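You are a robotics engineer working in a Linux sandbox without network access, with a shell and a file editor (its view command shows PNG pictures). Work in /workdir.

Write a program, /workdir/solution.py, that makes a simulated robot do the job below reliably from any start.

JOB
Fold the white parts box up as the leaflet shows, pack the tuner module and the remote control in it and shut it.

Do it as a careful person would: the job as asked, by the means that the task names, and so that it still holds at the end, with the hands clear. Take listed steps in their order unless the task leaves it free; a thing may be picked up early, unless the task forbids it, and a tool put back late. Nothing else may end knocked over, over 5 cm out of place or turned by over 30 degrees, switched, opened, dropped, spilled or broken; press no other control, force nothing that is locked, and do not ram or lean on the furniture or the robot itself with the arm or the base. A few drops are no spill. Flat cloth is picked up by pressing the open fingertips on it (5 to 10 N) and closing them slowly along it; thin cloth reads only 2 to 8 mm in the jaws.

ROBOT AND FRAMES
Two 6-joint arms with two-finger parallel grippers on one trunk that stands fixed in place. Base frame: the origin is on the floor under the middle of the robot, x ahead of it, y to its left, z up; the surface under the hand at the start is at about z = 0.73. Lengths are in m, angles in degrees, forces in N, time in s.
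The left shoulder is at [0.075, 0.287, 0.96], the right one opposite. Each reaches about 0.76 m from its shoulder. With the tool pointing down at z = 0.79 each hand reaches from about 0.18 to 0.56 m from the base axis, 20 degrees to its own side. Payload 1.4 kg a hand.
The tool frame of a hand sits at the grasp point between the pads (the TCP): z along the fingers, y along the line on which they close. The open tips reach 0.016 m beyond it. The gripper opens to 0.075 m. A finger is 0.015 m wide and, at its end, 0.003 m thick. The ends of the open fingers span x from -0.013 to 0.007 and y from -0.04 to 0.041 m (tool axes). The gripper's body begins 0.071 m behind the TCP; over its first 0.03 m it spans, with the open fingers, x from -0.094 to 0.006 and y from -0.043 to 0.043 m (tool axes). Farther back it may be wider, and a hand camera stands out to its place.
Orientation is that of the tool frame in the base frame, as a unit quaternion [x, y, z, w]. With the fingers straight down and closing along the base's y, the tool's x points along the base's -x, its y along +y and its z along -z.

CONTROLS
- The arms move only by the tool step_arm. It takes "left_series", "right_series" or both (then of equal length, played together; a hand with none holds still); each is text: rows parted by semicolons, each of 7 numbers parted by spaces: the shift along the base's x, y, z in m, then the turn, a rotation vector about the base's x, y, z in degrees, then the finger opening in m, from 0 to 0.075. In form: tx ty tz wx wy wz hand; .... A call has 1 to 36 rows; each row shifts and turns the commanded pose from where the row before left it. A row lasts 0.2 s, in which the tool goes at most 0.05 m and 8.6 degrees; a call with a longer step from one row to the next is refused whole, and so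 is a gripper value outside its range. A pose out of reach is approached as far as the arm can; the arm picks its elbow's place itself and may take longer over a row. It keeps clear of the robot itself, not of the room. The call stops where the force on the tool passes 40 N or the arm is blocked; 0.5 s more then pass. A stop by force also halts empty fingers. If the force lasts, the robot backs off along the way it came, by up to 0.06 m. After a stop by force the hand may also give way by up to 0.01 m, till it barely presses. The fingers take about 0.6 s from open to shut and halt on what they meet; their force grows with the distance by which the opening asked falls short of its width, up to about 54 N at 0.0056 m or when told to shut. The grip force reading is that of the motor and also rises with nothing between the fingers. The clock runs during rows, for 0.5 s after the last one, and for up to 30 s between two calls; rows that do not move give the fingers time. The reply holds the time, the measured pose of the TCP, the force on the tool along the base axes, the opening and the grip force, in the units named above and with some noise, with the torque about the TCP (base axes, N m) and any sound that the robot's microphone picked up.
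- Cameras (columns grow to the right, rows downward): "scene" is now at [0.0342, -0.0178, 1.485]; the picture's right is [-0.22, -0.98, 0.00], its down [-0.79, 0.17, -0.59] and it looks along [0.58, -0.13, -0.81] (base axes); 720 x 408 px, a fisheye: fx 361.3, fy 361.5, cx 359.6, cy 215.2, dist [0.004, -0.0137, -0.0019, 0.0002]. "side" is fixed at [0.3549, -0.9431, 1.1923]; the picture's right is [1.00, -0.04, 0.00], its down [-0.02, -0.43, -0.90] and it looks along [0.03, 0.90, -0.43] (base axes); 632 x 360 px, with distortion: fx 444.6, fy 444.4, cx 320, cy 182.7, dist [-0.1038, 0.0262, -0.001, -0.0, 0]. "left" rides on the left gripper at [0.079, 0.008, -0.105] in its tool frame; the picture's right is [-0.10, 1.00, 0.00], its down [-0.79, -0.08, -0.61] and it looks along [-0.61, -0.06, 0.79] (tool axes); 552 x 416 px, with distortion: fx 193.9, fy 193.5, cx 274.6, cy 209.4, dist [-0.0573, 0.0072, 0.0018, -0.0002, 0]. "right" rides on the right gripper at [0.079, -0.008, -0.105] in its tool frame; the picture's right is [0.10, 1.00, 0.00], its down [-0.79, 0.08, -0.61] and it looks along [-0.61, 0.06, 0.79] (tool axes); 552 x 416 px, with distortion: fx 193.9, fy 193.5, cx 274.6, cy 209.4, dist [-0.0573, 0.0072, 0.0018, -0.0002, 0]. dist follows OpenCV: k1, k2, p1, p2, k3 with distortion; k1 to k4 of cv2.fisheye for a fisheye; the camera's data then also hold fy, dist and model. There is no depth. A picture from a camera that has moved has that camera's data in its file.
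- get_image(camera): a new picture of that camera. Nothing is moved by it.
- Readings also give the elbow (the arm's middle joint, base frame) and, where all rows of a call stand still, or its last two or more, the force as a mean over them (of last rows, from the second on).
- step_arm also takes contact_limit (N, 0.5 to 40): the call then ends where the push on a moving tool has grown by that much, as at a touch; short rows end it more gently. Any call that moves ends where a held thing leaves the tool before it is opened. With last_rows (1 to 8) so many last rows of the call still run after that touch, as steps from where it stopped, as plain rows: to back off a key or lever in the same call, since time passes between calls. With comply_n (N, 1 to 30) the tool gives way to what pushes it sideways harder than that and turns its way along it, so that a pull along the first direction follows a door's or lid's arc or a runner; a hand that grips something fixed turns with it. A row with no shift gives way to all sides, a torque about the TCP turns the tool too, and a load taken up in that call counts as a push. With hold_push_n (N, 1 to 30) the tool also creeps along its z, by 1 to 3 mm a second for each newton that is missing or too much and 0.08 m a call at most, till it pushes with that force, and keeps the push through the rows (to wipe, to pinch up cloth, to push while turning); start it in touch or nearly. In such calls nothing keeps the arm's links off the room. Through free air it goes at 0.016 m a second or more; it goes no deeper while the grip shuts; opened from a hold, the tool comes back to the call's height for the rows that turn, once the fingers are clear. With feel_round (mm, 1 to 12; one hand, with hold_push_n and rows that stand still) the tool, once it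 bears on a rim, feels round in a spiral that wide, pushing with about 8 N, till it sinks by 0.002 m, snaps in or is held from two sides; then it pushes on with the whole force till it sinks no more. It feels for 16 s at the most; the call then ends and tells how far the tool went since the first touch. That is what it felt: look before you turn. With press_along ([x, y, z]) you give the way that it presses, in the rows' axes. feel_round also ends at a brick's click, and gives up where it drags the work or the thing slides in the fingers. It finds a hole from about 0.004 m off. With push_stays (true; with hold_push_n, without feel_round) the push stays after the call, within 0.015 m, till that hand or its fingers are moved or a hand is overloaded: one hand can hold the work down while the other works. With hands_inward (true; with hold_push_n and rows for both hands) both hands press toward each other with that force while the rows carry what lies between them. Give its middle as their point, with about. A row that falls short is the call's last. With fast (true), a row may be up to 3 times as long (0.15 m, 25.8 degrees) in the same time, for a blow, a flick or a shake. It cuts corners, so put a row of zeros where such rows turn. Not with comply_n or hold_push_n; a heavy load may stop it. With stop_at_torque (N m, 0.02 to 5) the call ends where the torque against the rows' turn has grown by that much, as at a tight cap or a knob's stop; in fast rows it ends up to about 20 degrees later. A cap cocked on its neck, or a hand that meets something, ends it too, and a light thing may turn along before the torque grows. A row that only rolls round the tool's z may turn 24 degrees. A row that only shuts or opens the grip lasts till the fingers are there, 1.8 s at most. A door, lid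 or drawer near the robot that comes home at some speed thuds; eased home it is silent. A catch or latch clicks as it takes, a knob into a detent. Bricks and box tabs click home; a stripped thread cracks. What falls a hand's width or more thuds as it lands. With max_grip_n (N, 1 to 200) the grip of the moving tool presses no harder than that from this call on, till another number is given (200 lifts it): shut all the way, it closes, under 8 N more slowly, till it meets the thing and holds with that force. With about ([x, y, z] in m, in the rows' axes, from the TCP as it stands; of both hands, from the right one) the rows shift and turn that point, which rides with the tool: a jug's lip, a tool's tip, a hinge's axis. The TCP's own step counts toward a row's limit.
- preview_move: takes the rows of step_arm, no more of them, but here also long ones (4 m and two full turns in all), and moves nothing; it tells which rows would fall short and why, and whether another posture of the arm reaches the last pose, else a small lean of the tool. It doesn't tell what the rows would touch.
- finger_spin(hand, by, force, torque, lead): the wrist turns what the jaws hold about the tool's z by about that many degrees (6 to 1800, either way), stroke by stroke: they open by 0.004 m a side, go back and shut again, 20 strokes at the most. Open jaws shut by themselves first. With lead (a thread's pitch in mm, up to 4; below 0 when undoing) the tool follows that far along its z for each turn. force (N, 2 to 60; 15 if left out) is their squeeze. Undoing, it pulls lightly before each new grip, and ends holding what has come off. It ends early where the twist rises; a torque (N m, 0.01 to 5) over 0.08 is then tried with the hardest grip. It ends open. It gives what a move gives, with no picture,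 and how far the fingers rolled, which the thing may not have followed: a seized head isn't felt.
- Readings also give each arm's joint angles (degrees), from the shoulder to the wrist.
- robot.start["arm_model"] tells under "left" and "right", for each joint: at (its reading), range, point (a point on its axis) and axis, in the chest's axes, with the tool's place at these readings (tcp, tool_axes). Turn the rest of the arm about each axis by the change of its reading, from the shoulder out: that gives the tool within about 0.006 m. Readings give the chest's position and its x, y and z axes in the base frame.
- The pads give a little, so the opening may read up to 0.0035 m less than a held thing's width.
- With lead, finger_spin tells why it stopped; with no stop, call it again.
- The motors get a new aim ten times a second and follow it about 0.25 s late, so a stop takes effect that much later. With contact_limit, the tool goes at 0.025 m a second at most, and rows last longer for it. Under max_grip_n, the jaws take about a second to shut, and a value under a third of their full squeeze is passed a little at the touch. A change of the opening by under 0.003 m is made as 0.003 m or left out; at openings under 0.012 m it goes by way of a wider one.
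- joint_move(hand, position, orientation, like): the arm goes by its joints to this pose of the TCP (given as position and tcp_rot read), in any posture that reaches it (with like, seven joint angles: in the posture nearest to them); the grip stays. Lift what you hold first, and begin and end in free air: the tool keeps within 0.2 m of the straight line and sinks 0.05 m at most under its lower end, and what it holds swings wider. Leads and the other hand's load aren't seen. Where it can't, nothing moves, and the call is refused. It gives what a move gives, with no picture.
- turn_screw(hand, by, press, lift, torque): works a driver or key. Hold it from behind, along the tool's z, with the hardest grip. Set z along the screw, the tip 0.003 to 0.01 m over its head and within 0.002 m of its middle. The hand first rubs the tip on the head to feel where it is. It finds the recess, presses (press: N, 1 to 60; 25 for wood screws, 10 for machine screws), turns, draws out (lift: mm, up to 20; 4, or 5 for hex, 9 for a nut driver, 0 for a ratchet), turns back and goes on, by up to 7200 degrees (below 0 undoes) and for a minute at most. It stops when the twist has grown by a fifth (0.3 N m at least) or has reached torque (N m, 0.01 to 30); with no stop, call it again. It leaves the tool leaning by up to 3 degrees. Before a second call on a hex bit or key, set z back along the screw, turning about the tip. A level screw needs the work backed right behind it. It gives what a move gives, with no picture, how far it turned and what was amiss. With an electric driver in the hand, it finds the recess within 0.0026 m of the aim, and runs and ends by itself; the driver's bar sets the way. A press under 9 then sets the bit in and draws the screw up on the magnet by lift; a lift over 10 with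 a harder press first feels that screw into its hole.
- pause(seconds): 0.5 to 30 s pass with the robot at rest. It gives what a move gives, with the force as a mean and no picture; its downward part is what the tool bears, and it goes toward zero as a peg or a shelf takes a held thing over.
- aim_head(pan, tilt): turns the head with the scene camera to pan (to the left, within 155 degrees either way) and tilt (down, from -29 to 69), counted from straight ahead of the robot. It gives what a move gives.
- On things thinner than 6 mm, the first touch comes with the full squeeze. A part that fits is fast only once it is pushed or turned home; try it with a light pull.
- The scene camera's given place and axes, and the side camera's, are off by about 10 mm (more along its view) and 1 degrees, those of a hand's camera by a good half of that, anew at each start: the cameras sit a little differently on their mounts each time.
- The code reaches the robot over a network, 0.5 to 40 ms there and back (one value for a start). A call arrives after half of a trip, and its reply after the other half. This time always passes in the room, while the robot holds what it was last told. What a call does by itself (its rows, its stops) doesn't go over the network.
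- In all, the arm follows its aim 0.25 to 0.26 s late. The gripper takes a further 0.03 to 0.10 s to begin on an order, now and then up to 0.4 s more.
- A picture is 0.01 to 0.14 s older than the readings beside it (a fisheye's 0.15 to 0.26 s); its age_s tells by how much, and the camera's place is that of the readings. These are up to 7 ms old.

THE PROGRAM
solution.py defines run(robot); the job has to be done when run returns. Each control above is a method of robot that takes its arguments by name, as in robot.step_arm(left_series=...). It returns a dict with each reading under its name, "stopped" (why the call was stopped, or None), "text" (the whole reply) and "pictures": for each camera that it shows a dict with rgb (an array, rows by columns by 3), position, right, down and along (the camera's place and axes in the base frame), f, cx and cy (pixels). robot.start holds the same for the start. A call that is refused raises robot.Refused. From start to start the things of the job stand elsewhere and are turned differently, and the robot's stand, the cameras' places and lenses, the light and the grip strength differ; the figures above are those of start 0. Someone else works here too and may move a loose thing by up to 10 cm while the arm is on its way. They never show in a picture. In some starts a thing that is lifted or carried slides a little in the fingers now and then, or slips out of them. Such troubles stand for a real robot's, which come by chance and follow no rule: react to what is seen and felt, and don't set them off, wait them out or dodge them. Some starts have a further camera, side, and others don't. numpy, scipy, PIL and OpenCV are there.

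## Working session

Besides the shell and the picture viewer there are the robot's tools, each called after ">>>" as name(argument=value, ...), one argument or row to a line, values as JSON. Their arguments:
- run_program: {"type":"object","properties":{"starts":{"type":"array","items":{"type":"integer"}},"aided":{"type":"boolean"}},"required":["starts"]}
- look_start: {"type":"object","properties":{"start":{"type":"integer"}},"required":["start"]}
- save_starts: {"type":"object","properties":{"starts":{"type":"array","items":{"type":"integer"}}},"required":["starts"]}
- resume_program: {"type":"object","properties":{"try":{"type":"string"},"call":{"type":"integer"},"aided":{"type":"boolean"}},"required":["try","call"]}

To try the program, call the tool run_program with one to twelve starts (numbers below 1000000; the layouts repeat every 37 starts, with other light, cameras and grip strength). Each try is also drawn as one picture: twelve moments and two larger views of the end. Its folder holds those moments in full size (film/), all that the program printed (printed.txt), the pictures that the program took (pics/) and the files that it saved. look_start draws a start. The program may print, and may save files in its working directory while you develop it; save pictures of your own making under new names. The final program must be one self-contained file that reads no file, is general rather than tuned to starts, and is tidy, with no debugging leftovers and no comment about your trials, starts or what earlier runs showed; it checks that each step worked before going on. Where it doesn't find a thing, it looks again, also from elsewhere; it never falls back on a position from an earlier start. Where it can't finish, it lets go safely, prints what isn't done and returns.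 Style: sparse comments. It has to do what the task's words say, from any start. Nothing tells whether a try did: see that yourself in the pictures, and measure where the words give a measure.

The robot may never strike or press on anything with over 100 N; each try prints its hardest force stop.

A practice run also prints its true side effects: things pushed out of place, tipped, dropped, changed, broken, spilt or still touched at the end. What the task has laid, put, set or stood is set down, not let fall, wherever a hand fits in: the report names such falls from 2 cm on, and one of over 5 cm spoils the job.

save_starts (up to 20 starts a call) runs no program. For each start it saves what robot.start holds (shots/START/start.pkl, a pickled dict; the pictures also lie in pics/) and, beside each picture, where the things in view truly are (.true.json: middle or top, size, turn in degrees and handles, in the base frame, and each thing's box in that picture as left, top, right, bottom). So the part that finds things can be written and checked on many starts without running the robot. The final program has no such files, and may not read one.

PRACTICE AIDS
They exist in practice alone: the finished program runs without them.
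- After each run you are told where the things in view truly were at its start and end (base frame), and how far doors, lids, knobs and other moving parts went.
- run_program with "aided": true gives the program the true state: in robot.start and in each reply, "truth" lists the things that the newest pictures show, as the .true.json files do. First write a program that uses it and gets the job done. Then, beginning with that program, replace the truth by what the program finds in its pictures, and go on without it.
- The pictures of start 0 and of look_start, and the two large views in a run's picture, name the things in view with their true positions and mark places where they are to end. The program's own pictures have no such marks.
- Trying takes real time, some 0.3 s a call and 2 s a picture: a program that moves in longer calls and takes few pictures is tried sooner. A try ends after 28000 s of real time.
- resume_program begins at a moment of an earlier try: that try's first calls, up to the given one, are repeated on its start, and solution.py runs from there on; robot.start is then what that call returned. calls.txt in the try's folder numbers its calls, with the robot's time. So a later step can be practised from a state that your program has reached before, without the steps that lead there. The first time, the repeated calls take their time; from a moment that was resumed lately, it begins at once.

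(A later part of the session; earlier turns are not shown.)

```bash
cd /workdir; cat src/d_rig.py src/e_plan.py src/k_job.py src/z_debug.py
```

```text
# ---------------------------------------------------------------- moving

LOOKOUT = vec(-10, -23, 100, 78, 86, -9)


class Way:
    """The pose of a point that rides on the tool, the opening, and the force and torque to exert there."""

    def __init__(self, p, R, tip=ZERO, opening=OPEN, force=ZERO, torque=ZERO):
        self.p, self.R, self.tip, self.opening, self.force, self.torque = p, R, tip, opening, force, torque

    def but(self, **changes):
        return Way(**{**vars(self), **changes})

    def moved(self, shift):
        return self.but(p=self.p + shift)

    def at(self, tip):
        shift = self.R @ (tip - self.tip)
        return self.but(p=self.p + shift, tip=tip, torque=self.torque - np.cross(shift, self.force))


def line(a, b, count=None):
    a = a.at(b.tip)
    turn = rotvec(b.R @ a.R.T)
    count = count or int(max(norm(b.p - a.p) / 30, norm(turn) / 7, norm(b.force - a.force) / 4)) + 1
    return [b.but(p=a.p + (b.p - a.p) * t, R=rot(turn * t) @ a.R, force=a.force + (b.force - a.force) * t,
                  torque=a.torque + (b.torque - a.torque) * t) for t in np.arange(1, count + 1) / count]


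def through(*ways):
    return [way for a, b in zip(ways, ways[1:]) for way in line(a, b)]


def raised(hand, q, height):
    """The posture with the wrist lifted till the hand is above this height."""
    q, pitch = q.copy(), q[1:4].sum()
    for _ in range(12):
        points, axes, p, R = chain(hand, q)
        balls = hand_balls(p, R, OPEN)
        short = np.clip(height - (balls[:, 2] - balls[:, 3]).min(), 0, 40)
        if short < 1:
            break
        moves = np.radians(np.cross(axes[1], points[3] - points[1:3]))
        step = np.linalg.solve([moves @ np.cross(axes[1], Z), moves[:, 2]], [0, short])
        q[1:3] += step if q[2] + step[1] > 30 else (short / moves[0, 2], 0)
        q[3] = np.clip(pitch - q[1] - q[2], LOW[3] + 4, HIGH[3] - 4)
    return q


class Arm:
    """The joints are springs with friction, so each command lies beyond its aim by the load and the friction."""

    def __init__(self, hand, belief, reply):
        self.hand, self.belief = hand, belief
        self.read(reply)
        self.command, self.way = self.pose, Way(*self.pose)
        self.park = inverse(hand, vec(300, 340 if hand == 'left' else -340, 940), DOWN)

    def read(self, reply):
        self.pose = (vec(*reply[self.hand + '_position']) * 1000,
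                     Rotation.from_quat(reply[self.hand + '_tcp_rot']).as_matrix())
        self.q, self.width = inverse(self.hand, *self.pose), reply[self.hand + '_grip_width'] * 1000

    @property
    def error(self):
        return self.belief.x[SLOTS[self.hand]]

    def here(self):
        return Way(*forward(self.hand, self.q + self.error), opening=self.way.opening).at(self.way.tip)

    def balls(self):
        return arm_balls(self.hand, self.q + self.error, self.width)

    def joints(self, way):
        return inverse(self.hand, way.p - way.R @ way.tip, way.R) - self.error

    def strain(self, q, way):
        if not (way.force.any() or way.torque.any()):
            return 0
        return jacobian(self.hand, q, way.tip).T @ np.r_[way.force, way.torque] / STIFFNESS

    def commands(self, ways):
        last, drag = self.q, np.clip((inverse(self.hand, *self.command) - self.q) / FRICTION, -1, 1)
        for way in ways:
            q = np.clip(self.joints(way), LOW, HIGH)
            p, R = forward(self.hand, q + self.error)
            if norm(p + R @ way.tip - way.p) > 20:
                raise Trouble(f'the {self.hand} hand does not reach its aim')
            last, drag = q, np.clip(drag + (q - last) / 0.1, -1, 1)
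            yield forward(self.hand, np.clip(q + FRICTION * drag + self.strain(q, way), LOW + 0.5, HIGH - 0.5))

    def route(self, goal, height, swing):
        """Up, across by the joints with the shoulder swung so far outward, and down."""
        first, last = self.q + self.error, self.joints(goal) + self.error
        a, b = raised(self.hand, first, height), raised(self.hand, last, height)
        stops = [a, *(np.r_[min(q[0], max(a[0], b[0]) - swing), q[1:]] for q in (a, b)), b]
        across = [raised(self.hand, q, height) for u, v in zip(stops, stops[1:])
                  for q in np.linspace(u, v, int(abs(v - u).max() / 3) + 2)[1:]]
        ways = [self.here().at(ZERO)]
        for k, q in enumerate([*np.linspace(first, a, 8), *across, *np.linspace(b, last, 8)]):
            way = Way(*forward(self.hand, q), opening=self.way.opening if k < 8 else goal.opening)
            if norm(way.p - ways[-1].p) > 24 or norm(rotvec(way.R @ ways[-1].R.T)) > 4.5:
                ways.append(way)
        return ways[1:] + [goal]


class Rig:
    def __init__(self, robot):
        self.robot, self.reply, self.heard = robot, robot.start, ''
        self.table, self.carrying, self.failed = None, None, set()
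        self.belief = Belief({hand: fit_mount(robot.start['pictures'][hand], hand) for hand in HANDS})
        self.arms = {hand: Arm(hand, self.belief, robot.start) for hand in HANDS}

    @property
    def box(self):
        return self.belief.shape()

    def call(self, control, **arguments):
        try:
            reply = getattr(self.robot, control)(**arguments)
        except self.robot.Refused as refusal:
            raise Trouble(f'{control} was refused: {refusal}') from None
        if 'left_position' in reply:
            self.reply = reply
            self.heard += ''.join(re.findall('heard:.*', reply['text']))
            for arm in self.arms.values():
                arm.read(reply)
        return reply

    def attempt(self, paths, **options):
        """Plays the ways of one or both hands. Returns why they were cut short, if they were, and what is left."""
        count = max(map(len, paths.values()))
        paths = {hand: list(ways) + [ways[-1]] * (count - len(ways)) for hand, ways in paths.items()}
        poses = {hand: [self.arms[hand].command, *self.arms[hand].commands(ways)] for hand, ways in paths.items()}
        rows, aims, stop, reached = {hand: [] for hand in paths}, [], None, count - 1
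        for k in range(count):
            steps = {hand: (p[k + 1][0] - p[k][0], rotvec(p[k + 1][1] @ p[k][1].T)) for hand, p in poses.items()}
            parts = int(max(max(norm(shift) / 48, norm(turn) / 8.4) for shift, turn in steps.values())) + 1
            aims += [k] * parts
            for hand, (shift, turn) in steps.items():
                row = *shift / parts / 1000, *turn / parts, np.clip(paths[hand][k].opening, 0, OPEN) / 1000
                rows[hand] += [' '.join(f'{v:.6f}' for v in row)] * parts
        for i in range(0, len(aims), 36):
            reply = self.call('step_arm', **{hand + '_series': ';'.join(rows[hand][i:i + 36]) for hand in rows}, **options)
            stop = reply['stopped'] or 'out of reach' in reply['text'] and 'out of reach'
            if stop:
                row = re.search(r'row (\d+)', stop)
                reached = aims[min(i + (int(row[1]) - 1 if row else 0), len(aims) - 1)]
                break
        for hand in paths:
            arm = self.arms[hand]
            arm.command, arm.way = poses[hand][-1], paths[hand][-1]
            if stop:
                arm.way = arm.here().but(opening=arm.width)
        if stop == 'out of reach':
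            for hand in paths:
                self.rest(hand)
        elif stop:
            for arm in self.arms.values():
                arm.command = arm.pose
        return stop, {hand: ways[reached:] for hand, ways in paths.items()}

    def play(self, paths, **options):
        """Card that springs off the pads is reported as a lost load. With nothing carried, the move goes on."""
        for _ in range(5):
            stop, paths = self.attempt(paths, **options)
            if not stop:
                return
            if 'left the tool' not in stop or self.carrying:
                break
            for hand, arm in self.arms.items():
                if arm.way.force.any():
                    self.attempt({hand: line(arm.way.but(force=ZERO), arm.way)})
        raise Trouble(f'a move was cut short: {stop}')

    def go(self, hand, *ways, **options):
        self.play({hand: through(self.arms[hand].way, *ways)}, **options)

    def rest(self, hand):
        """Ties the command to the pose that the arm has, as rows only ever add to it."""
        arm = self.arms[hand]
        p, R = arm.pose
        self.call('joint_move', hand=hand, position=list(p / 1000), orientation=list(Rotation.from_matrix(R).as_quat()),
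                  like=list(self.reply[hand + '_joint angles']))
        arm.command, arm.way = (p, R), arm.here()

    def clear_route(self, hand, goal):
        """A route over the box, and the least distance that it keeps from the other arm."""
        arm, obstacle, found = self.arms[hand], self.arms[other(hand)].balls(), []
        for swing in (0, 8, 16):
            ways = arm.route(goal, max(self.box.cloud()[:, 2].max(), TABLE + 55) + 30, swing)
            room = min(gap(arm_balls(hand, arm.joints(way) + arm.error, way.opening), obstacle) for way in ways)
            found.append((ways, room - swing / 4))
            if room > 15:
                break
        return max(found, key=lambda f: f[1])

    def travel(self, goals):
        """Takes hands to these ways, or to their parking places where there is none. Near hands go in turn."""
        paths, rooms = {}, {}
        for hand, goal in goals.items():
            arm = self.arms[hand]
            goal = goal or Way(*forward(hand, arm.park + arm.error))
            if abs(arm.joints(goal) - arm.q).max() > 2 or abs(goal.opening - arm.way.opening) > 1:
                paths[hand], rooms[hand] = self.clear_route(hand, goal)
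                note_route(self, hand, paths[hand])  #D
        if len(paths) > 1 and min(rooms.values()) < 25:
            for hand in sorted(rooms, key=rooms.get, reverse=True):
                self.travel({hand: goals[hand]})
        elif paths:
            self.play(paths)

    def park(self, *hands):
        self.travel(dict.fromkeys(hands or HANDS))

    def picture(self, name):
        return Camera(self.call('get_image', camera=name)['pictures'][name])

    def blockers(self, name):
        return np.concatenate([np.delete(arm.balls(), np.s_[BARE:len(HAND)], 0) if hand == name
                               else arm.balls() * (1, 1, 1, 1.2) for hand, arm in self.arms.items()])

    def shot(self, name):
        return name, self.picture(name), self.arms[name].q if name in HANDS else None, self.blockers(name)

    def glance(self, shot, *efforts, **options):
        found = self.belief.update(*shot, *efforts, **options)
        for arm in self.arms.values():
            if not arm.way.force.any():
                arm.way = arm.here()
        return found

    def look(self, hand, unsure=None):
        """Brings the belief up to date by the camera of a hand that is in free air, and in doubt by the head's too."""
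        self.rest(hand)
        shot, before = self.shot(hand), self.box
        found = self.glance(shot, least=0.58)
        if unsure and not found:
            self.belief.expect(unsure, before.angles[unsure], 15)
            found = self.glance(shot, least=0.58)
        if not found:
            seen = self.glance(self.shot('scene'), FAR, least=0.5)
            if not self.glance(shot, least=0.42) and not seen:
                raise Trouble('the box is not where it was')
        self.compare(before, 45)

    def watch(self):
        """Makes sure by the head's camera that the box has stayed."""
        before = self.box
        self.glance(self.shot('scene'), FAR, least=0.5)
        self.compare(before, 15)

    def compare(self, before, most):
        if norm(self.box.origin - before.origin) > most or abs(self.box.yaw - before.yaw) > most / 3:
            raise Trouble('the box has moved')

    def approach(self, hand, way):
        self.travel({hand: way})
        self.look(hand)

    def stand_back(self, pan=0):
        """Clears the head's view of the table."""
        self.travel({hand: Way(*forward(hand, LOOKOUT)) for hand in HANDS})
        self.call('aim_head', pan=pan, tilt=55)
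        self.call('pause', seconds=0.5)


# ---------------------------------------------------------------- choosing postures

class Option:
    """One way to do a step: the room that the arm takes for it, and its least margin (1 is ample)."""

    def __init__(self, rig, hand, key, ways, card, cost=0.0, passing=(), spare=0.0):
        self.hand, self.key = hand, tuple(key)
        self.cost = cost + 1.5 * ((hand, self.key) in rig.failed)
        self.margin, rooms = 1.2, []
        arm, upper = rig.arms[hand], np.s_[len(HAND):len(HAND) + 5]
        for way in ways:
            q = arm.joints(way)
            aim = q + arm.strain(q, way)
            self.limit((np.minimum(q, aim) - LOW) / 10, (HIGH - np.maximum(q, aim)) / 10, (min(q[2], aim[2]) - 30) / 20)
            if self.margin < 0:
                self.margin -= 1
                break
            balls = arm_balls(hand, q + arm.error, way.opening)
            gripper = balls[:len(HAND)]
            self.limit(chest_gap(np.delete(balls, upper, 0)) / 20,
                       (rig.table.room(balls[:, :3]) - balls[:, 3]) / 15,
                       (gripper[:, 2] - gripper[:, 3] - TABLE - 3)[HAND[:, 2] < -30] / 10)
            if len(card):
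                self.limit((cdist(balls[:, :3], card).min(1) - balls[:, 3] - spare) / 12)
            if way.force[2] < -8:
                self.limit((way.p[0] - rig.table.edge - 8) / 15)
            rooms.append(balls)
            if way.force.any():
                # The robot keeps its commanded pose clear of itself, and takes a far one for being blocked.
                aimed = arm_balls(hand, aim, way.opening)
                aimed[BARE:len(HAND), 3] -= 10
                rooms.append(np.delete(aimed, upper, 0))
                (p, R), (far, turned) = forward(hand, q), forward(hand, aim)
                stretch = max(norm(far - p) / 130, norm(rotvec(turned @ R.T)) / 23.5)
                self.limit(chest_gap(np.delete(aimed, np.s_[BARE:upper.stop], 0)) / 20,
                           ((1.7 if way in passing else 1) - stretch) / 0.2)
        self.room = np.concatenate(rooms) if self.margin > -1 else None

    def limit(self, *margins):
        self.margin = min(self.margin, *map(np.min, margins))

    @property
    def worth(self):
        return 3 * min(self.margin, 1) - self.cost


def best(options):
    """The margin of the best option, and the option."""
    option = max(options, key=lambda option: option.worth - 9 * (option.margin < 0))
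    return option.margin, option


def best_pair(workers, holders):
    """The worth and margin of the best two options that keep the arms apart, and the two."""
    workers, holders = (sorted((o for o in options if o.margin > -1), key=lambda o: -o.worth)
                        for options in (workers, holders))
< truncated lines 327-345 >
...ox, key, push)], card, key[2] / 100 + spots.index(key[0]) * 0.03) for key in keys]


def with_holder(rig, box, workers, spots, card):
    """The best of these options together with a hold by the other hand."""
    found = [(-np.inf, -9, None, None)]
    for hand in HANDS:
        own = [option for option in workers if option.hand == hand and option.margin > 0]
        if own:
            found.append(best_pair(own, holders(rig, box, other(hand), spots, card)))
    return max(found, key=lambda f: f[0])[1:]


def hold(rig, option, push=18):
    hand, key = option.hand, option.key
    rig.approach(hand, holding(rig.box, key).moved(Z * 75))
    way = holding(rig.box, key)
    rig.go(hand, way.moved(Z * 6), way.moved(Z * 2), way, way.but(force=-Z * push))


def release(rig, hand):
    way = rig.arms[hand].way.but(force=ZERO, torque=ZERO)
    up = -way.R[:, 2]
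    rig.go(hand, way, way.moved(Z * 8), way.moved(Z * 8 + up * 70))


# ---------------------------------------------------------------- the job

class Step:
    """Its planner and its moves, the angles that it usually leaves, the least sum of these that will do,
    the margin that it should have, and the step on which it builds."""

    def __init__(self, name, planner, moves, subject=(), usual=None, least=0, need=0.35, basis=None):
        self.name, self.planner, self.moves, self.subject = name, planner, moves, subject
        self.usual, self.least, self.need, self.basis = usual or {}, least, need, basis

    def plan(self, rig, box):
        return self.planner(rig, box, *self.subject)

    def done(self, rig, slack=0):
        if not self.usual:
            return self.subject[0].packed
        return sum(rig.box.angles[name] for name in self.usual) >= self.least - slack


def stages(first, things):
    """The leaflet's steps, in groups that can be done with the box at one place."""
    def raising_steps(name, usual, least):
        bend = Step(f'bend up the {name}', plan_fold, fold, [name], {name: 62}, 50)
        return [bend, Step(f'crease the {name}', plan_press, press_over, [name], {name: usual}, least, basis=bend)]
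    second = other(first)
    ears = [Step(f'fold in the {side} {end} ear', plan_ear, fold_ear, [f'{side} {end} ear'], {f'{side} {end} ear': 90}, EARS[end][0] - 2)
            for side in (first, second) for end in ('front', 'back')]
    return [raising_steps(first + ' side', 87, 77),
            [*raising_steps(second + ' side', 87, 77), *ears,
             Step('bend the top of the front wall', plan_fold, fold, ['top'], {'top': 8, 'inner': 8}, 8),
             Step('roll the front wall over the ears', plan_roll, roll_front, (), {'front': 90, 'top': 82, 'inner': 98}, 255)],
            [*raising_steps(first + ' wing', 100, 88), *raising_steps(second + ' wing', 100, 88),
             Step('bend up the flap', plan_fold, fold, ['flap'], {'flap': 45}, 38)],
            [Step('lift the lid', plan_lift, lift_lid, (), {'back': 16, 'lid': 15}, 20, 0.3),
             Step('raise the back wall', plan_raise, raise_back, (), {'back': 46}, 34, 0.12)],
            [*(Step(f'pack the {thing.name}', plan_put, pack, [thing]) for thing in things),
             Step('shut the lid', plan_lid, shut_lid, (), {'back': 88, 'lid': 92}, 174)]]


def find_box(rig, efforts):
    for pan in (0, 15, -15):
        rig.stand_back(pan)
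        shot = rig.shot('scene')
        if rig.glance(shot, efforts, least=0.5):
            return shot
    raise Trouble('the box was not found')


def survey(rig, things):
    shot = find_box(rig, ANYWHERE)
    rig.park()
    for hand in HANDS:
        rig.glance(rig.shot(hand), least=0.55)
    rig.table = Table(rig.belief.camera(*shot[:3]), rig.box, shot[3])
    rig.belief.table = rig.table.edge, rig.table.foot
    note(rig, None, 'table', rig.belief.table)  #D
    for thing in things:
        if not sight(rig, thing, shot, vec(450, 0, TABLE), 680):
            locate(rig, thing)
        rig.table.single_out(thing)


def let_go(rig):
    """Sets down what is carried, takes the load off both hands and draws them clear, the holding one last."""
    if rig.carrying:
        (hand, way), rig.carrying = rig.carrying, None
        if rig.arms[hand].width > 12:
            rig.travel({hand: way.moved(Z * 30)})
            set_down(rig, hand, way, OPEN)
    for hand in sorted(HANDS, key=lambda hand: -rig.arms[hand].way.force[2]):
        arm = rig.arms[hand]
        here = arm.here().at(TIP).but(opening=min(arm.width + 20, OPEN) if arm.width > 1.5 else 0.0)
        for away in (-here.R[:, 2] * 80, Z * 80, Z * 30) if here.p[2] < rig.box.cloud()[:, 2].max() + 70 else ():
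            try:
                rig.play({hand: [here] * 3 + through(here, here.moved(Z * 5), here.moved(Z * 5 + away))}, max_grip_n=200)
                break
            except Trouble:
                here = arm.here().at(TIP)
        rig.rest(hand)
    rig.park()


def recover(rig, step):
    """Lets go, and sees afresh how things stand."""
    let_go(rig)
    # Ears are left to the hands' cameras, as the head's sees them edge on.
    for name in step.usual:
        rig.belief.expect(name, rig.box.angles[name], 5 if 'ear' in name else 25)
    *view, balls = find_box(rig, FAR)
    for name in step.usual:
        rig.belief.expect(name, rig.box.angles[name], 12 if 'ear' in name else 7)
    for thing in () if step.usual else step.subject:
        thing.packed = thing.lifted and thing.lies_in(rig.belief.camera(*view), rig.box, balls)
        if not thing.packed:
            locate(rig, thing)


def perform(rig, steps, eager):
    step, rig.failed, troubled = steps[0], set(), False
    for tries_left in range(7, -1, -1):
        try:
            if troubled:
                recover(rig, step)
            troubled = False
            if step.done(rig):
                return
            if tries_left:
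                if step.basis and not step.basis.done(rig, 10):
                    perform(rig, [step.basis, *steps], False)
                options = arrange(rig, steps, eager)
                rig.failed.add((options[0].hand, options[0].key))
                step.moves(rig, *step.subject, *options)
        except Trouble as trouble:
            print(f'Trying again to {step.name}: {trouble}.')
            troubled = True
    raise Trouble(f'it failed to {step.name}')


def run(robot):
    rig, left = Rig(robot), ['the whole job']
    rig = begin(robot)  #D
    things = [Thing('tuner module', 70, False, -17), Thing('remote control', 120, True, 33)]
    try:
        survey(rig, things)
        first = max(HANDS, key=lambda side: plan_fold(rig, rig.box, side + ' side')[1].worth)
        rig.first, rig.things = first, things  #D
        groups = stages(first, things)
        left = [step.name for group in groups for step in group]
        for group in groups:
            for k in range(len(group)):
                perform(rig, group[k:], k == 0 and group is not groups[0])
                left.pop(0)
        rig.park()
        print('The box is folded, packed and shut.')
    except Trouble as trouble:
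        print(f'Stopped, as {trouble}. Not done: {", ".join(left)}.')
        try:
            let_go(rig)
        except Trouble as trouble:
            print(f'The hands may not be clear: {trouble}.')
    note(rig, None, 'END', {short(n): v for n, v in D.angles.items()}, 'real %.0f cpu %.0f' % (time.time() - D.t0, time.process_time()))  #D


# ================================================================ debugging
import os, pickle, sys, time
np.set_printoptions(precision=1, suppress=True, linewidth=200)
TRUE = {'front wall': 'front', 'wall top': 'top', 'inner wall': 'inner', 'back wall': 'back', 'lid flap': 'flap',
        'right lid wing': 'right wing', 'left lid wing': 'left wing'}
class D: calls = 0; angles = {}; pose = None; things = {}; shown = {}; cheat = True; tilt = 0; t0 = time.time(); z = 0
def short(n): return ''.join(w[0].upper() for w in n.split()[:-1]) + n.split()[-1]
def fmt(v, d=0): return ' '.join('%.*f' % (d, x) for x in v)
def take_truth(reply):
    for t in reply.get('truth') or []:
        n = t['name'][16:]; n = TRUE.get(n, n)
        if t['name'] == 'white parts box': D.pose = vec(t['centre'][0] * 1000, t['centre'][1] * 1000, t['yaw']); D.tilt = t['tilt']; D.z = t['centre'][2] * 1000 - 731
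        elif t['name'].startswith('white parts box') and 'now' in t: D.angles[n] = t['now']
        else: D.things[t['name']] = t
def note(rig, hand, *words):
    out = [D.calls, *words]
    if hand:
        a = rig.arms[hand]; b = rig.box; w = a.here(); J = jacobian(hand, a.q, a.way.tip)[:3]; W = 1 / (FRICTION * STIFFNESS + 30)
        F = np.linalg.lstsq(np.r_[J.T * W[:, None], np.eye(3) / 20], np.r_[STIFFNESS * (inverse(hand, *a.command) - a.q) * W, ZERO], rcond=None)[0]
        out += ['|', hand[0], 'tip', fmt((w.p - b.origin) @ b.axes), 'err', fmt((w.p - a.way.p) @ b.axes), 'F', fmt(F @ b.axes), 'g %.1f' % a.width]
        if rig.arms[other(hand)].way.force.any() and rig.reply[other(hand) + '_force'][2] < 9: out += ['HOLD', rig.reply[other(hand) + '_force'][2]]
    ch = {n: v for n, v in D.angles.items() if abs(v - D.shown.get(n, 0)) > 1.5}; D.shown.update(ch)
    out += ['|', *('%s %.0f' % (short(n), v) for n, v in ch.items())]
    if D.pose is not None:
        d = D.pose - D.shown.get('pose', D.pose); d[2] = wrap(d[2])
        if abs(d).max() > 2 or D.tilt > 1.5: out += ['| box moved', fmt(d), 'tilt %.0f' % D.tilt]
        if abs(d).max() > 2 or 'pose' not in D.shown: D.shown['pose'] = D.pose
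    print(' '.join(map(str, out)).replace('np.float64', '').replace("'", ''))
def save(rig):
    os.makedirs('st', exist_ok=True)
    if rig.table and not os.path.exists('table.pkl'): pickle.dump(rig.table, open('table.pkl', 'wb'))
    pickle.dump(({'lying': rig.table.things if rig.table else [], **{k: v for k, v in vars(rig).items() if k not in ('robot', 'reply', 'table')}}, {k: v for k, v in vars(D).items() if k[0] != '_'}), open('st/%d.pkl' % D.calls, 'wb'))
_call, _attempt, _rest, _glance, _picture = Rig.call, Rig.attempt, Rig.rest, Rig.glance, Rig.picture
def call(rig, control, **kw):
    r = _call(rig, control, **kw); D.calls += 1; take_truth(r)
    extra = [l[:170] for l in r['text'].split('\n') if 'left_position' in r and not l.startswith(('left_', 'right_', 'time', 'chest', 'head', 'left joints', 'right joints', 'stops so far'))]
    if extra: print('  ', D.calls, '>>', extra, [fmt(r[h + '_force']) for h in HANDS] if r['stopped'] else '')
    return r
def attempt(rig, *a, **k): r = _attempt(rig, *a, **k); save(rig); return r
def rest(rig, hand): _rest(rig, hand); save(rig)
def picture(rig, name):
    cam = _picture(rig, name); c = copy.copy(cam); del c.red, c.blue, c.grey, c.light, c.warmth
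    pickle.dump(dict(cam=c, name=name, q={h: a.q for h, a in rig.arms.items()}, width={h: a.width for h, a in rig.arms.items()}, belief=rig.belief, balls=rig.blockers(name), angles=dict(D.angles), pose=D.pose, things=D.things), open('p_%03d_%s.pkl' % (D.calls, name), 'wb'))
    D.last = cam; return cam
def glance(rig, shot, *a, **kw):
    name = shot[0]; found = _glance(rig, shot, *a, **kw)
    if D.pose is None: return found
    d = rig.belief.x[18:21] - D.pose; d[2] = wrap(d[2]); A = rig.box.angles
    bad = {short(n): '%.0f/%.0f' % (A[n], v) for n, v in D.angles.items() if abs(A[n] - v) > 5.5 and n not in ('top', 'inner')}
    if abs(A['top'] + A['inner'] - D.angles.get('top', 0) - D.angles.get('inner', 0)) > 6: bad['roll'] = '%.0f+%.0f' % (A['top'], A['inner'])
    if not found or bad or abs(d[:2]).max() > 12 or abs(d[2]) > 4 or name == 'scene':
        print('  ', D.calls, 'VISION', name, found, '%.2f' % rig.belief.share, fmt(d, 1), bad)
    return found
def note_route(rig, hand, ways):
    arm = rig.arms[hand]; cloud = rig.box.cloud(); gaps = []
    for w in ways:
        b = arm_balls(hand, arm.joints(w) + arm.error, w.opening)
        gaps.append([(cdist(b[:, :3], cloud).min(1) - b[:, 3]).min(), (rig.table.room(b[:, :3]) - b[:, 3]).min() if rig.table else 99, gap(b, rig.arms[other(hand)].balls())])
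    gaps = np.array(gaps)
    if gaps.min() < 12: print('  ', D.calls, 'ROUTE', hand, 'gaps', fmt(gaps.min(0)), 'at', gaps.argmin(0), 'of', len(gaps))
def note_thing(rig, th, name, found):
    T = D.things.get(th.name)
    if T and th.p is not None:
        e = (th.p - vec(*T['centre']) * 1000) @ rot(Z * (T['yaw'] + 90))
        print('  ', D.calls, 'SEEN', th.name[:6], name, found, '%.2f' % th.score, 'at', fmt(th.p[:2]), 'err', fmt(e[:2]), '%.0f' % (wrap(2 * (th.yaw - T['yaw'] - 90)) / 2), 'z %.0f tilt %.0f' % (T['centre'][2] * 1000 - 738, T['tilt']))
    else: print('  ', D.calls, 'SEEN', th.name[:6], name, found, '%.2f' % th.score)
Rig.call, Rig.attempt, Rig.rest, Rig.glance, Rig.picture = call, attempt, rest, glance, picture
class Loader(pickle.Unpickler):
    def find_class(self, module, name): return globals()[name] if name in ('Belief', 'Arm', 'Way', 'Camera', 'Option', 'Thing', 'Shape', 'Table', 'TopView') else super().find_class(module, name)
def load(f): return Loader(open(f, 'rb')).load()
def begin(robot, state=None):
    sys.stdout = open('log.txt', 'w', buffering=1)
    import types; sys.modules.setdefault(Rig.__module__, types.SimpleNamespace(**globals()))
    if not state:
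        take_truth(robot.start); return Rig(robot)
    rig = Rig.__new__(Rig); rig.carrying = None; rig.heard = ''; a, d = load('/workdir/runs/%s/st/%d.pkl' % state); vars(rig).update(a)
    rig.table = load('/workdir/runs/%s/table.pkl' % state[0]); rig.table.things = rig.lying; del rig.lying
    for k, v in d.items(): setattr(D, k, v)
    rig.robot, rig.reply = robot, robot.start; take_truth(robot.start)
    for arm in rig.arms.values(): arm.read(robot.start)
    return rig

def overlay(cam, shape, balls, scale=2):
    e = Outline(cam, shape, balls, (180, 570)); off, found = e.measure(cam, 2); im = cv2.resize(cam.rgb[..., ::-1], None, fx=scale, fy=scale, interpolation=cv2.INTER_CUBIC).copy()
    for p, o, f in zip(e.at, off, found): cv2.circle(im, tuple(np.round((p + 0.5) * scale - 0.5).astype(int).tolist()), 1, (0, 200, 0) if f and abs(o) < 1.2 else (255, 100, 0) if f else (0, 0, 255), -1)
    return im

def carry_on(robot, state, name, stop=None):
    rig = begin(robot, state); going = False
    try:
        for g, group in enumerate(stages(rig.first, rig.things)):
            for k, st in enumerate(group):
                going |= name in st.name
                if going:
                    perform(rig, group[k:], k == 0 and g > 0)
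                    if stop and stop in st.name: return
    except Trouble as e: print('STOPPED', e); let_go(rig)
    note(rig, None, 'END', {short(n): v for n, v in D.angles.items()})
def offline(run, call):
    rig = Rig.__new__(Rig); a, d = load('/workdir/runs/%s/st/%d.pkl' % (run, call)); vars(rig).update(a)
    rig.table = load('/workdir/runs/%s/table.pkl' % run); rig.table.things = rig.lying
    for k, v in d.items(): setattr(D, k, v)
    return rig
```

```bash
cd /workdir; ls runs/076_start131 | head -20; grep -n -i "ear\|pressed\|press" runs/076_start131/printed.txt | cut -c1-260 | head -70
```

```text
calls.txt
film
film.png
log.txt
p_004_scene.pkl
p_006_left.pkl
p_007_right.pkl
p_010_right.pkl
p_015_right.pkl
p_019_left.pkl
p_024_left.pkl
p_027_left.pkl
p_030_left.pkl
p_036_left.pkl
p_039_left.pkl
p_045_left.pkl
p_048_left.pkl
p_054_left.pkl
p_057_left.pkl
p_063_left.pkl
```

```bash
cd /workdir; sed -n 1,90p runs/076_start131/log.txt | cut -c1-220; echo ======; sed -n 1,75p runs/076_start130/log.txt | cut -c1-220
```

```text
   4 VISION scene True 0.83 -13.2 10.8 0.5 {}
7 table ((340.0), (740.0)) |
   7 SEEN tuner  scene True 0.75 at 400 390 err 14 5 -7 z 0 tilt 0
   7 SEEN remote scene True 0.73 at 466 -370 err -2 4 2 z 0 tilt 0
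7 DRAG 500 -18 196 -> 443 45 196 right ((-90.0), 10, 45) 1.2 |
15 DRAG 462 26 196 -> 443 45 196 left ((50.0), 10, 0) 1.2 | | box moved -40 46 0 tilt 0
24 == bend up the right side (left, 0, -1, 25) 0.95 at 443 48 197 | | box moved -20 19 0 tilt 0
34 pinch from 0 inset 11 top 53 end 63 wait 0.0 | l tip 86 -0 74 err -0 -0 -1 F 1 -2 6 g 74.8 | Rside 21
43 pinch from 22 inset 14 top 77 end 56 wait 0.0 | l tip 83 -0 74 err 0 -0 -1 F 1 -2 5 g 74.8 | Rside 31
52 pinch from 32 inset 18 top 94 end 49 wait 0.0 | l tip 79 -0 73 err 0 -0 -2 F 1 -2 5 g 75.1 | Rside 46
61 pinch from 46 inset 26 top 150 end 17 wait 0.0 | l tip 31 -1 75 err 1 -1 0 F 0 -0 0 g 74.8 | Rside 68
63 == crease the right side (right, 45, -45, 5, 0) (left, -55 -50 3, 90, 10, 45) 1.00 at 440 51 197 |
72 pressed | r tip 55 44 17 err -2 -1 -10 F -3 0 -14 g 0.0 | RFear -71 Rside 159 RBear -71
73 up | r tip 118 46 89 err 1 1 -1 F 1 -0 5 g 0.0 | RFear -38 Rside 93 RBear -38
   75 VISION right True 0.82 -2.8 5.9 0.5 {'RFear': '-10/-38'}
   79 VISION left True 0.74 -2.7 5.8 0.4 {'RFear': '-5/-38'}
79 SHIFT 440 50 196 -> 428 45 179 left (right side, 0, -1, 0, 1) 0.6 |
   82 VISION left True 0.70 -2.7 5.3 0.4 {'RFear': '-5/-38'}
84 shifted | l tip 93 1 35 err -3 1 -0 F 0 0 0 g 2.4 | Rside 90 | box moved -8 -1 -17 tilt 0
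   87 VISION left True 0.76 -5.2 5.0 1.3 {'RFear': '-5/-38'}
87 == bend up the left side (left, 45, -1, -12) 0.49 at 431 47 180 |
   90 VISION left True 0.67 -3.5 4.9 0.9 {'RFear': '-4/-38'}
   93 VISION left False 0.56 -3.5 4.9 0.9 {'RFear': '-4/-38'}
   93 VISION left False 0.56 -3.5 4.9 0.9 {'RFear': '-4/-38'}
   94 VISION scene True 0.82 -3.6 5.1 0.9 {'RFear': '-4/-38'}
   94 VISION left True 0.57 -2.9 5.1 0.8 {'RFear': '-4/-38'}
98 pinch from 0 inset 11 top 53 end 63 wait 0.0 | l tip -83 -46 69 err 2 -1 -6 F 0 -2 4 g 75.1 | Lside 12
   100 VISION left True 0.66 -2.1 4.7 0.8 {'RFear': '-3/-38'}
   103 VISION left False 0.56 -2.1 4.7 0.8 {'RFear': '-3/-38'}
   103 VISION left False 0.55 -2.1 4.7 0.8 {'RFear': '-3/-38'}
   104 VISION scene True 0.77 -3.1 4.7 0.7 {'RFear': '-3/-38', 'Lside': '60/12'}
   104 VISION left False 0.23 -3.1 4.7 0.7 {'RFear': '-3/-38', 'Lside': '60/12'}
108 pinch from 60 inset 37 top 150 end 22 wait 0.0 | l tip -18 -46 73 err 2 -1 -2 F 0 0 1 g 74.8 | Lside 30 | box moved -26 -3 4 tilt 0
   110 VISION left True 0.68 -0.2 2.7 0.8 {'RFear': '-3/-38'}
   113 VISION left False 0.50 -0.2 2.7 0.8 {'RFear': '-3/-38'}
   113 VISION left False 0.50 -0.2 2.7 0.8 {'RFear': '-3/-38'}
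   114 VISION scene True 0.75 -2.2 4.2 0.8 {'RFear': '-3/-38', 'Lside': '38/30'}
   114 VISION left True 0.52 -2.3 4.2 0.8 {'RFear': '-3/-38'}
118 pinch from 30 inset 17 top 90 end 51 wait 0.0 | l tip -79 -45 72 err 1 -0 -3 F -0 -1 3 g 75.1 | Lside 43
   120 VISION left True 0.66 -1.2 4.8 0.8 {'RFear': '-3/-38'}
   123 VISION left False 0.49 -1.2 4.8 0.8 {'RFear': '-3/-38'}
   123 VISION left False 0.49 -1.2 4.8 0.8 {'RFear': '-3/-38'}
   124 VISION scene True 0.75 -1.5 4.7 0.8 {'RFear': '-3/-38'}
   124 VISION left True 0.49 -1.5 4.8 0.7 {'RFear': '-3/-38'}
128 pinch from 44 inset 25 top 150 end 16 wait 0.0 | l tip -29 -46 73 err 2 -1 -2 F 0 1 -1 g 75.1 | Lside 66
   130 VISION left True 0.68 -2.2 5.1 0.8 {'RFear': '-2/-38'}
130 == crease the left side (left, 45, 45, -10, 0) (right, 50 100 3, -90, 10, -90) 0.97 at 409 44 184 |
   134 VISION right True 0.80 -1.8 5.6 0.9 {'RFear': '-2/-38'}
   138 VISION left True 0.74 -2.0 5.6 0.9 {'RFear': '-2/-38'}
140 pressed | l tip -62 -50 19 err -6 -5 -8 F 5 -0 -11 g 0.0 | LFear -17 Lside 144 LBear -17
141 up | l tip -118 -45 88 err 1 -0 -2 F 0 -1 3 g 0.0 | LFear -5 Lside 85 LBear -5
   143 VISION left True 0.78 -2.1 4.6 -0.1 {'RFear': '-2/-38'}
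   147 VISION right True 0.79 -1.9 4.5 -0.0 {'RFear': '-2/-38'}
147 == fold in the right front ear (left, -1, 41, 3, 0) (right, 0 50 3, -50, 10, -45) 1.00 at 409 45 184 |
   150 VISION right True 0.72 -1.3 5.0 0.1 {'RFear': '-2/-38'}
   154 VISION left True 0.64 -1.2 5.6 -0.1 {'RFear': '-2/-38'}
155 cracked | l tip 54 -80 25 err -5 7 4 F 0 1 -1 g 45.1 |
157 swept | l tip 55 -63 20 err -3 -7 -3 F -0 6 -5 g 52.7 | RFear -58 Rside 67 | box moved -1 -3 2 tilt 0
158 top | l tip 74 -34 23 err -3 -2 -1 F -1 4 -5 g 27.3 | RFear -39 Rside 73
160 up | l tip 30 -94 84 err -1 -1 -1 F 1 -1 2 g 56.4 |
   162 VISION left True 0.60 -2.3 6.9 -0.3 {'RFear': '79/-39'}
164 == fold in the right back ear (right, -1, 41, 3, 0) (left, 0 -50 3, 50, 10, 90) 1.00 at 407 42 186 |
   168 VISION left True 0.60 -1.2 6.7 -0.4 {'RFear': '75/-39'}
   172 VISION right True 0.67 1.0 6.6 0.0 {'RFear': '75/-39'}
Trying again to fold in the right back ear: the right back ear jammed.
   182 VISION scene True 0.83 -1.8 6.7 -0.0 {'RFear': '75/-39', 'Rside': '75/93', 'RBear': '-38/-29'}
182 == fold in the right back ear (right, 1, 15, 3, 0) (left, 0 -50 3, 50, 10, 90) 1.00 at 420 49 197 | Rside 93 RBear -29 | box moved 13 6 12 tilt 0
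   186 VISION left True 0.60 -1.4 7.0 0.1 {'RFear': '74/-39', 'Rside': '75/93', 'RBear': '-16/-29'}
   190 VISION right True 0.62 -0.9 7.1 0.2 {'RFear': '74/-39', 'Rside': '75/93', 'RBear': '-17/-29'}
191 cracked | r tip 54 83 23 err -5 -3 2 F -0 -2 -1 g 44.6 | Rside 84 RBear 73
193 swept | r tip 62 51 23 err 4 -4 0 F 0 -1 -1 g 52.9 | RBear 117
194 top | r tip 87 31 23 err -1 3 -1 F 0 -1 -1 g 15.4 | Rside 86 RBear 165
196 up | r tip 32 94 84 err 1 1 -1 F 0 0 1 g 56.4 | Rside 84 RBear 96
   198 VISION right True 0.74 -0.9 7.1 0.2 {'RFear': '74/-39'}
199 nudged | r tip 95 29 43 err -2 -1 1 F -3 1 1 g 40.0 | Rside 92 RBear 94
200 left | r tip 112 31 85 err -0 1 -0 F -0 -0 -1 g 39.4 |
202 == fold in the left front ear (left, -1, 41, 3, 0) (right, 0 50 3, -90, 10, -90) 1.00 at 421 49 197 |
   206 VISION right True 0.80 -1.2 6.3 0.2 {'RFear': '74/-39'}
   210 VISION left False 0.57 -1.2 6.3 0.2 {'RFear': '74/-39'}
   211 VISION scene True 0.71 -1.3 6.3 0.2 {'RFear': '74/-39'}
   211 VISION left True 0.55 -1.3 6.1 0.2 {'RFear': '74/-39'}
212 cracked | l tip -54 -83 19 err 5 3 -2 F -0 1 0 g 45.1 | LFear 73 Lside 83
214 swept | l tip -60 -51 24 err -2 4 1 F -0 1 -1 g 53.2 | LFear 116 Lside 81
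215 top | l tip -74 -36 22 err 3 -4 -2 F 0 1 -2 g 27.3 | LFear 145
217 up | l tip -30 -94 84 err 1 -1 -1 F 0 1 -1 g 57.2 | LFear 86
   219 VISION left False 0.48 -1.3 6.1 0.2 {'RFear': '74/-39'}
   220 VISION scene True 0.71 -1.3 6.1 0.2 {'RFear': '74/-39'}
   220 VISION left True 0.48 -1.4 6.1 0.2 {'RFear': '75/-39'}
222 SHIFT 421 48 197 -> 428 45 179 left (right side, 0, -1, 0, 1) 0.6 |
   226 VISION left True 0.74 -1.6 6.5 0.2 {'RFear': '75/-39'}
======
   4 VISION scene True 0.87 -12.4 3.5 -0.4 {}
7 table ((250.0), (720.0)) |
   7 SEEN tuner  scene True 0.81 at 370 261 err 6 -0 -4 z 0 tilt 0
   7 SEEN remote scene True 0.68 at 468 -300 err -2 1 -4 z 0 tilt 0
7 == bend up the right side (right, 45, 1, 12) 0.46 at 479 35 141 |
17 pinch from 0 inset 11 top 53 end 63 wait 0.0 | r tip 85 47 73 err -0 2 -2 F 1 1 4 g 74.6 | Rside 16
26 pinch from 16 inset 12 top 70 end 59 wait 0.0 | r tip 84 44 74 err -0 -1 -1 F 1 0 2 g 74.6 | Rside 28
35 pinch from 28 inset 16 top 87 end 52 wait 0.0 | r tip 80 44 74 err -1 -1 -1 F 1 0 3 g 74.8 | Rside 38
44 pinch from 39 inset 22 top 150 end 15 wait 0.0 | r tip 34 46 74 err -0 1 -1 F 0 0 1 g 74.8 | Rside 64 | box moved -3 2 0 tilt 0
46 == crease the right side (left, 0, -90, 5, 0) (right, -55 50 3, -130, 10, -45) 1.00 at 477 37 141 |
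55 pressed | l tip 54 1 19 err -3 1 -8 F -3 -0 -14 g 0.0 | Rside 159 RFear -71 RBear -71
56 up | l tip 118 2 89 err 1 2 -1 F 1 -1 4 g 0.0 | Rside 92 RFear -36 RBear -36
   58 VISION left True 0.75 -4.4 4.0 0.9 {'Rside': '82/92', 'RFear': '-8/-36', 'RBear': '-12/-36'}
   62 VISION right True 0.84 -3.7 3.1 0.9 {'RFear': '-22/-36', 'RBear': '-15/-36'}
62 == bend up the left side (right, -45, -1, 25) 0.27 at 476 38 142 |
   65 VISION right True 0.80 -3.9 3.5 0.8 {'RBear': '-1/-36'}
   68 VISION right True 0.75 -4.0 3.6 0.8 {'RFear': '-42/-36', 'RBear': '-2/-36'}
72 pinch from -0 inset 11 top 52 end 63 wait 0.0 | r tip -86 47 72 err -0 2 -3 F -0 1 4 g 74.6 | Lside 19
   74 VISION right True 0.79 -4.2 3.5 0.7 {'RBear': '-1/-36'}
   77 VISION right True 0.75 -4.3 3.6 0.7 {'RFear': '-42/-36', 'RBear': '-1/-36'}
81 pinch from 19 inset 13 top 74 end 58 wait 0.0 | r tip -85 45 71 err -1 -0 -4 F -0 0 2 g 75.0 | Lside 30
   83 VISION right True 0.79 -3.0 2.5 0.6 {'RBear': '-1/-36'}
   86 VISION right True 0.68 -3.5 3.0 0.6 {'RFear': '-42/-36', 'RBear': '-1/-36'}
90 pinch from 30 inset 17 top 89 end 51 wait 0.0 | r tip -79 47 73 err 0 2 -2 F -0 1 4 g 75.0 | Lside 41
   92 VISION right True 0.76 -2.0 0.4 0.4 {'RBear': '-0/-36'}
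   95 VISION right True 0.64 -2.7 0.8 0.4 {'RFear': '-42/-36', 'RBear': '-1/-36'}
99 pinch from 41 inset 23 top 150 end 15 wait 0.0 | r tip -33 46 72 err 1 1 -3 F -0 -0 1 g 74.8 | Lside 64 | box moved 3 -1 0 tilt 0
   101 VISION right True 0.75 -3.0 0.3 0.2 {'RBear': '-0/-36'}
101 == crease the left side (right, -45, 90, 5, 25) (left, 55 -50 3, 50, 10, 90) 1.00 at 480 34 141 |
   105 VISION left True 0.69 -6.8 3.9 0.7 {'RBear': '-0/-36'}
   109 VISION right True 0.65 -6.7 3.8 0.7 {'RBear': '-0/-36'}
111 pressed | r tip -63 55 17 err -6 10 -10 F 5 -0 -16 g 0.0 | Lside 147 LBear -28 LFear -28
112 up | r tip -116 46 86 err 1 1 -4 F -0 1 4 g 0.0 | Lside 86 LBear -12 LFear -12
   114 VISION right True 0.72 -5.8 1.2 0.2 {'RBear': '-0/-36', 'Lside': '79/86'}
   118 VISION left True 0.69 -5.9 4.9 0.7 {'RBear': '-0/-36'}
118 == fold in the right front ear (left, 1, 15, 3, 0) (right, 0 50 3, -90, 10, -45) 1.00 at 477 39 142 |
   122 VISION right True 0.71 -5.6 5.4 0.7 {'RBear': '-0/-36'}
   126 VISION left True 0.79 -5.7 5.2 0.8 {'RBear': '-0/-36'}
127 cracked | l tip 55 -82 21 err -4 5 -0 F -0 1 1 g 45.1 | Rside 86 RFear 73
129 swept | l tip 64 -47 21 err 6 8 -2 F -0 1 -1 g 53.5 | RFear 124
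130 top | l tip 75 -37 22 err -2 -4 -2 F 0 1 -1 g 27.3 | Rside 82 RFear 145
132 up | l tip 31 -93 86 err 0 1 1 F 1 0 1 g 56.8 | RFear 86
   134 VISION left True 0.77 -4.7 5.3 0.7 {'RBear': '-0/-36'}
136 == fold in the right back ear (right, -1, 41, 3, 0) (left, 0 -150 3, 130, 10, -45) 1.00 at 477 39 142 |
   140 VISION left True 0.79 -4.7 5.3 0.7 {'RBear': '-0/-36'}
   144 VISION right True 0.64 -4.5 5.4 0.8 {'RBear': '-1/-36'}
145 cracked | r tip 53 72 30 err -6 -15 9 F 0 1 0 g 45.1 |
147 swept | r tip 62 49 27 err 4 -6 4 F 0 -1 -0 g 53.5 | Rside 85 RBear -131 | box moved 9 -5 4 tilt 0
148 top | r tip 95 36 22 err 7 8 -2 F -1 -3 -3 g 27.7 | Rside 87 RBear -140 | box moved -3 4 -3 tilt 0
150 up | r tip 31 94 84 err 1 0 -1 F -1 -2 -3 g 57.0 | RBear -83
153 cracked | r tip 78 88 19 err 19 2 -2 F -4 -1 1 g 45.3 | Rside 92 RBear -97 back -2 | box moved 50 -17 17 tilt 2
155 swept | r tip 66 52 23 err 8 -3 -0 F -0 -2 -1 g 52.8 | RBear -140 back 0
156 top | r tip 90 31 22 err 1 3 -2 F -0 -1 -2 g 15.2 | Rside 89 RBear -130
158 up | r tip 32 92 85 err 1 -1 0 F -1 -1 -3 g 56.1 | Rside 92 RBear -83 | box moved 4 -3 2 tilt 0
   160 VISION right False 0.13 -59.4 25.7 -18.1 {'Rside': '83/92', 'RBear': '97/-83'}
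   161 VISION scene True 0.73 -6.4 4.9 0.5 {'RBear': '98/-83'}
Trying again to fold in the right back ear: the box has moved.
   170 VISION scene True 0.85 -5.9 5.5 0.4 {}
170 == fold in the right back ear (right, -1, 30, 12, 0) (left, 0 -150 3, 130, 10, -45) 0.83 at 537 19 161 |
179 cracked | r tip 51 74 29 err -8 -12 8 F 0 -0 -1 g 45.1 |
181 swept | r tip 63 53 23 err 5 -3 0 F -0 -2 -1 g 53.2 | Rside 87 RBear -134
182 top | r tip 97 43 17 err 5 15 -7 F -0 -1 1 g 27.5 | RBear -140
184 up | r tip 35 93 86 err 0 -1 1 F -1 -1 -2 g 57.2 | Rside 91 RBear -84
187 cracked | r tip 50 73 30 err -9 -13 9 F 0 -0 -1 g 45.3 | | box moved 15 4 4 tilt 0
189 swept | r tip 63 47 27 err 5 -9 4 F 0 -1 -1 g 53.2 | Rside 89 RBear -126
190 top | r tip 94 37 22 err 2 9 -2 F -0 -1 0 g 27.7 | Rside 83 RBear -140 | box moved -5 2 -2 tilt 1
192 up | r tip 34 93 86 err -1 -1 1 F -0 0 -1 g 56.8 | Rside 87 RBear -84
195 cracked | r tip 70 87 16 err 11 1 -5 F -2 -2 -1 g 44.7 | | box moved 12 0 3 tilt 0
197 swept | r tip 62 46 26 err 4 -9 3 F 1 -0 -0 g 53.7 | Rside 86 RBear -132
198 top | r tip 95 37 21 err 3 10 -3 F 0 -1 1 g 31.0 | Rside 83 RBear -140 | box moved -4 3 -1 tilt 1
200 up | r tip 34 93 86 err -0 -0 1 F -0 -0 -1 g 56.8 | Rside 88 RBear -84
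203 cracked | r tip 50 75 29 err -9 -11 8 F 0 -1 -1 g 44.9 | Rside 90
205 swept | r tip 63 50 23 err 5 -5 -0 F -0 -2 -1 g 52.8 | Rside 86 RBear -137
206 top | r tip 97 43 15 err 5 15 -9 F 0 -1 2 g 27.9 | RBear -140
208 up | r tip 34 93 84 err -1 -1 -1 F 0 0 -0 g 57.0 | Rside 90 RBear -84
```

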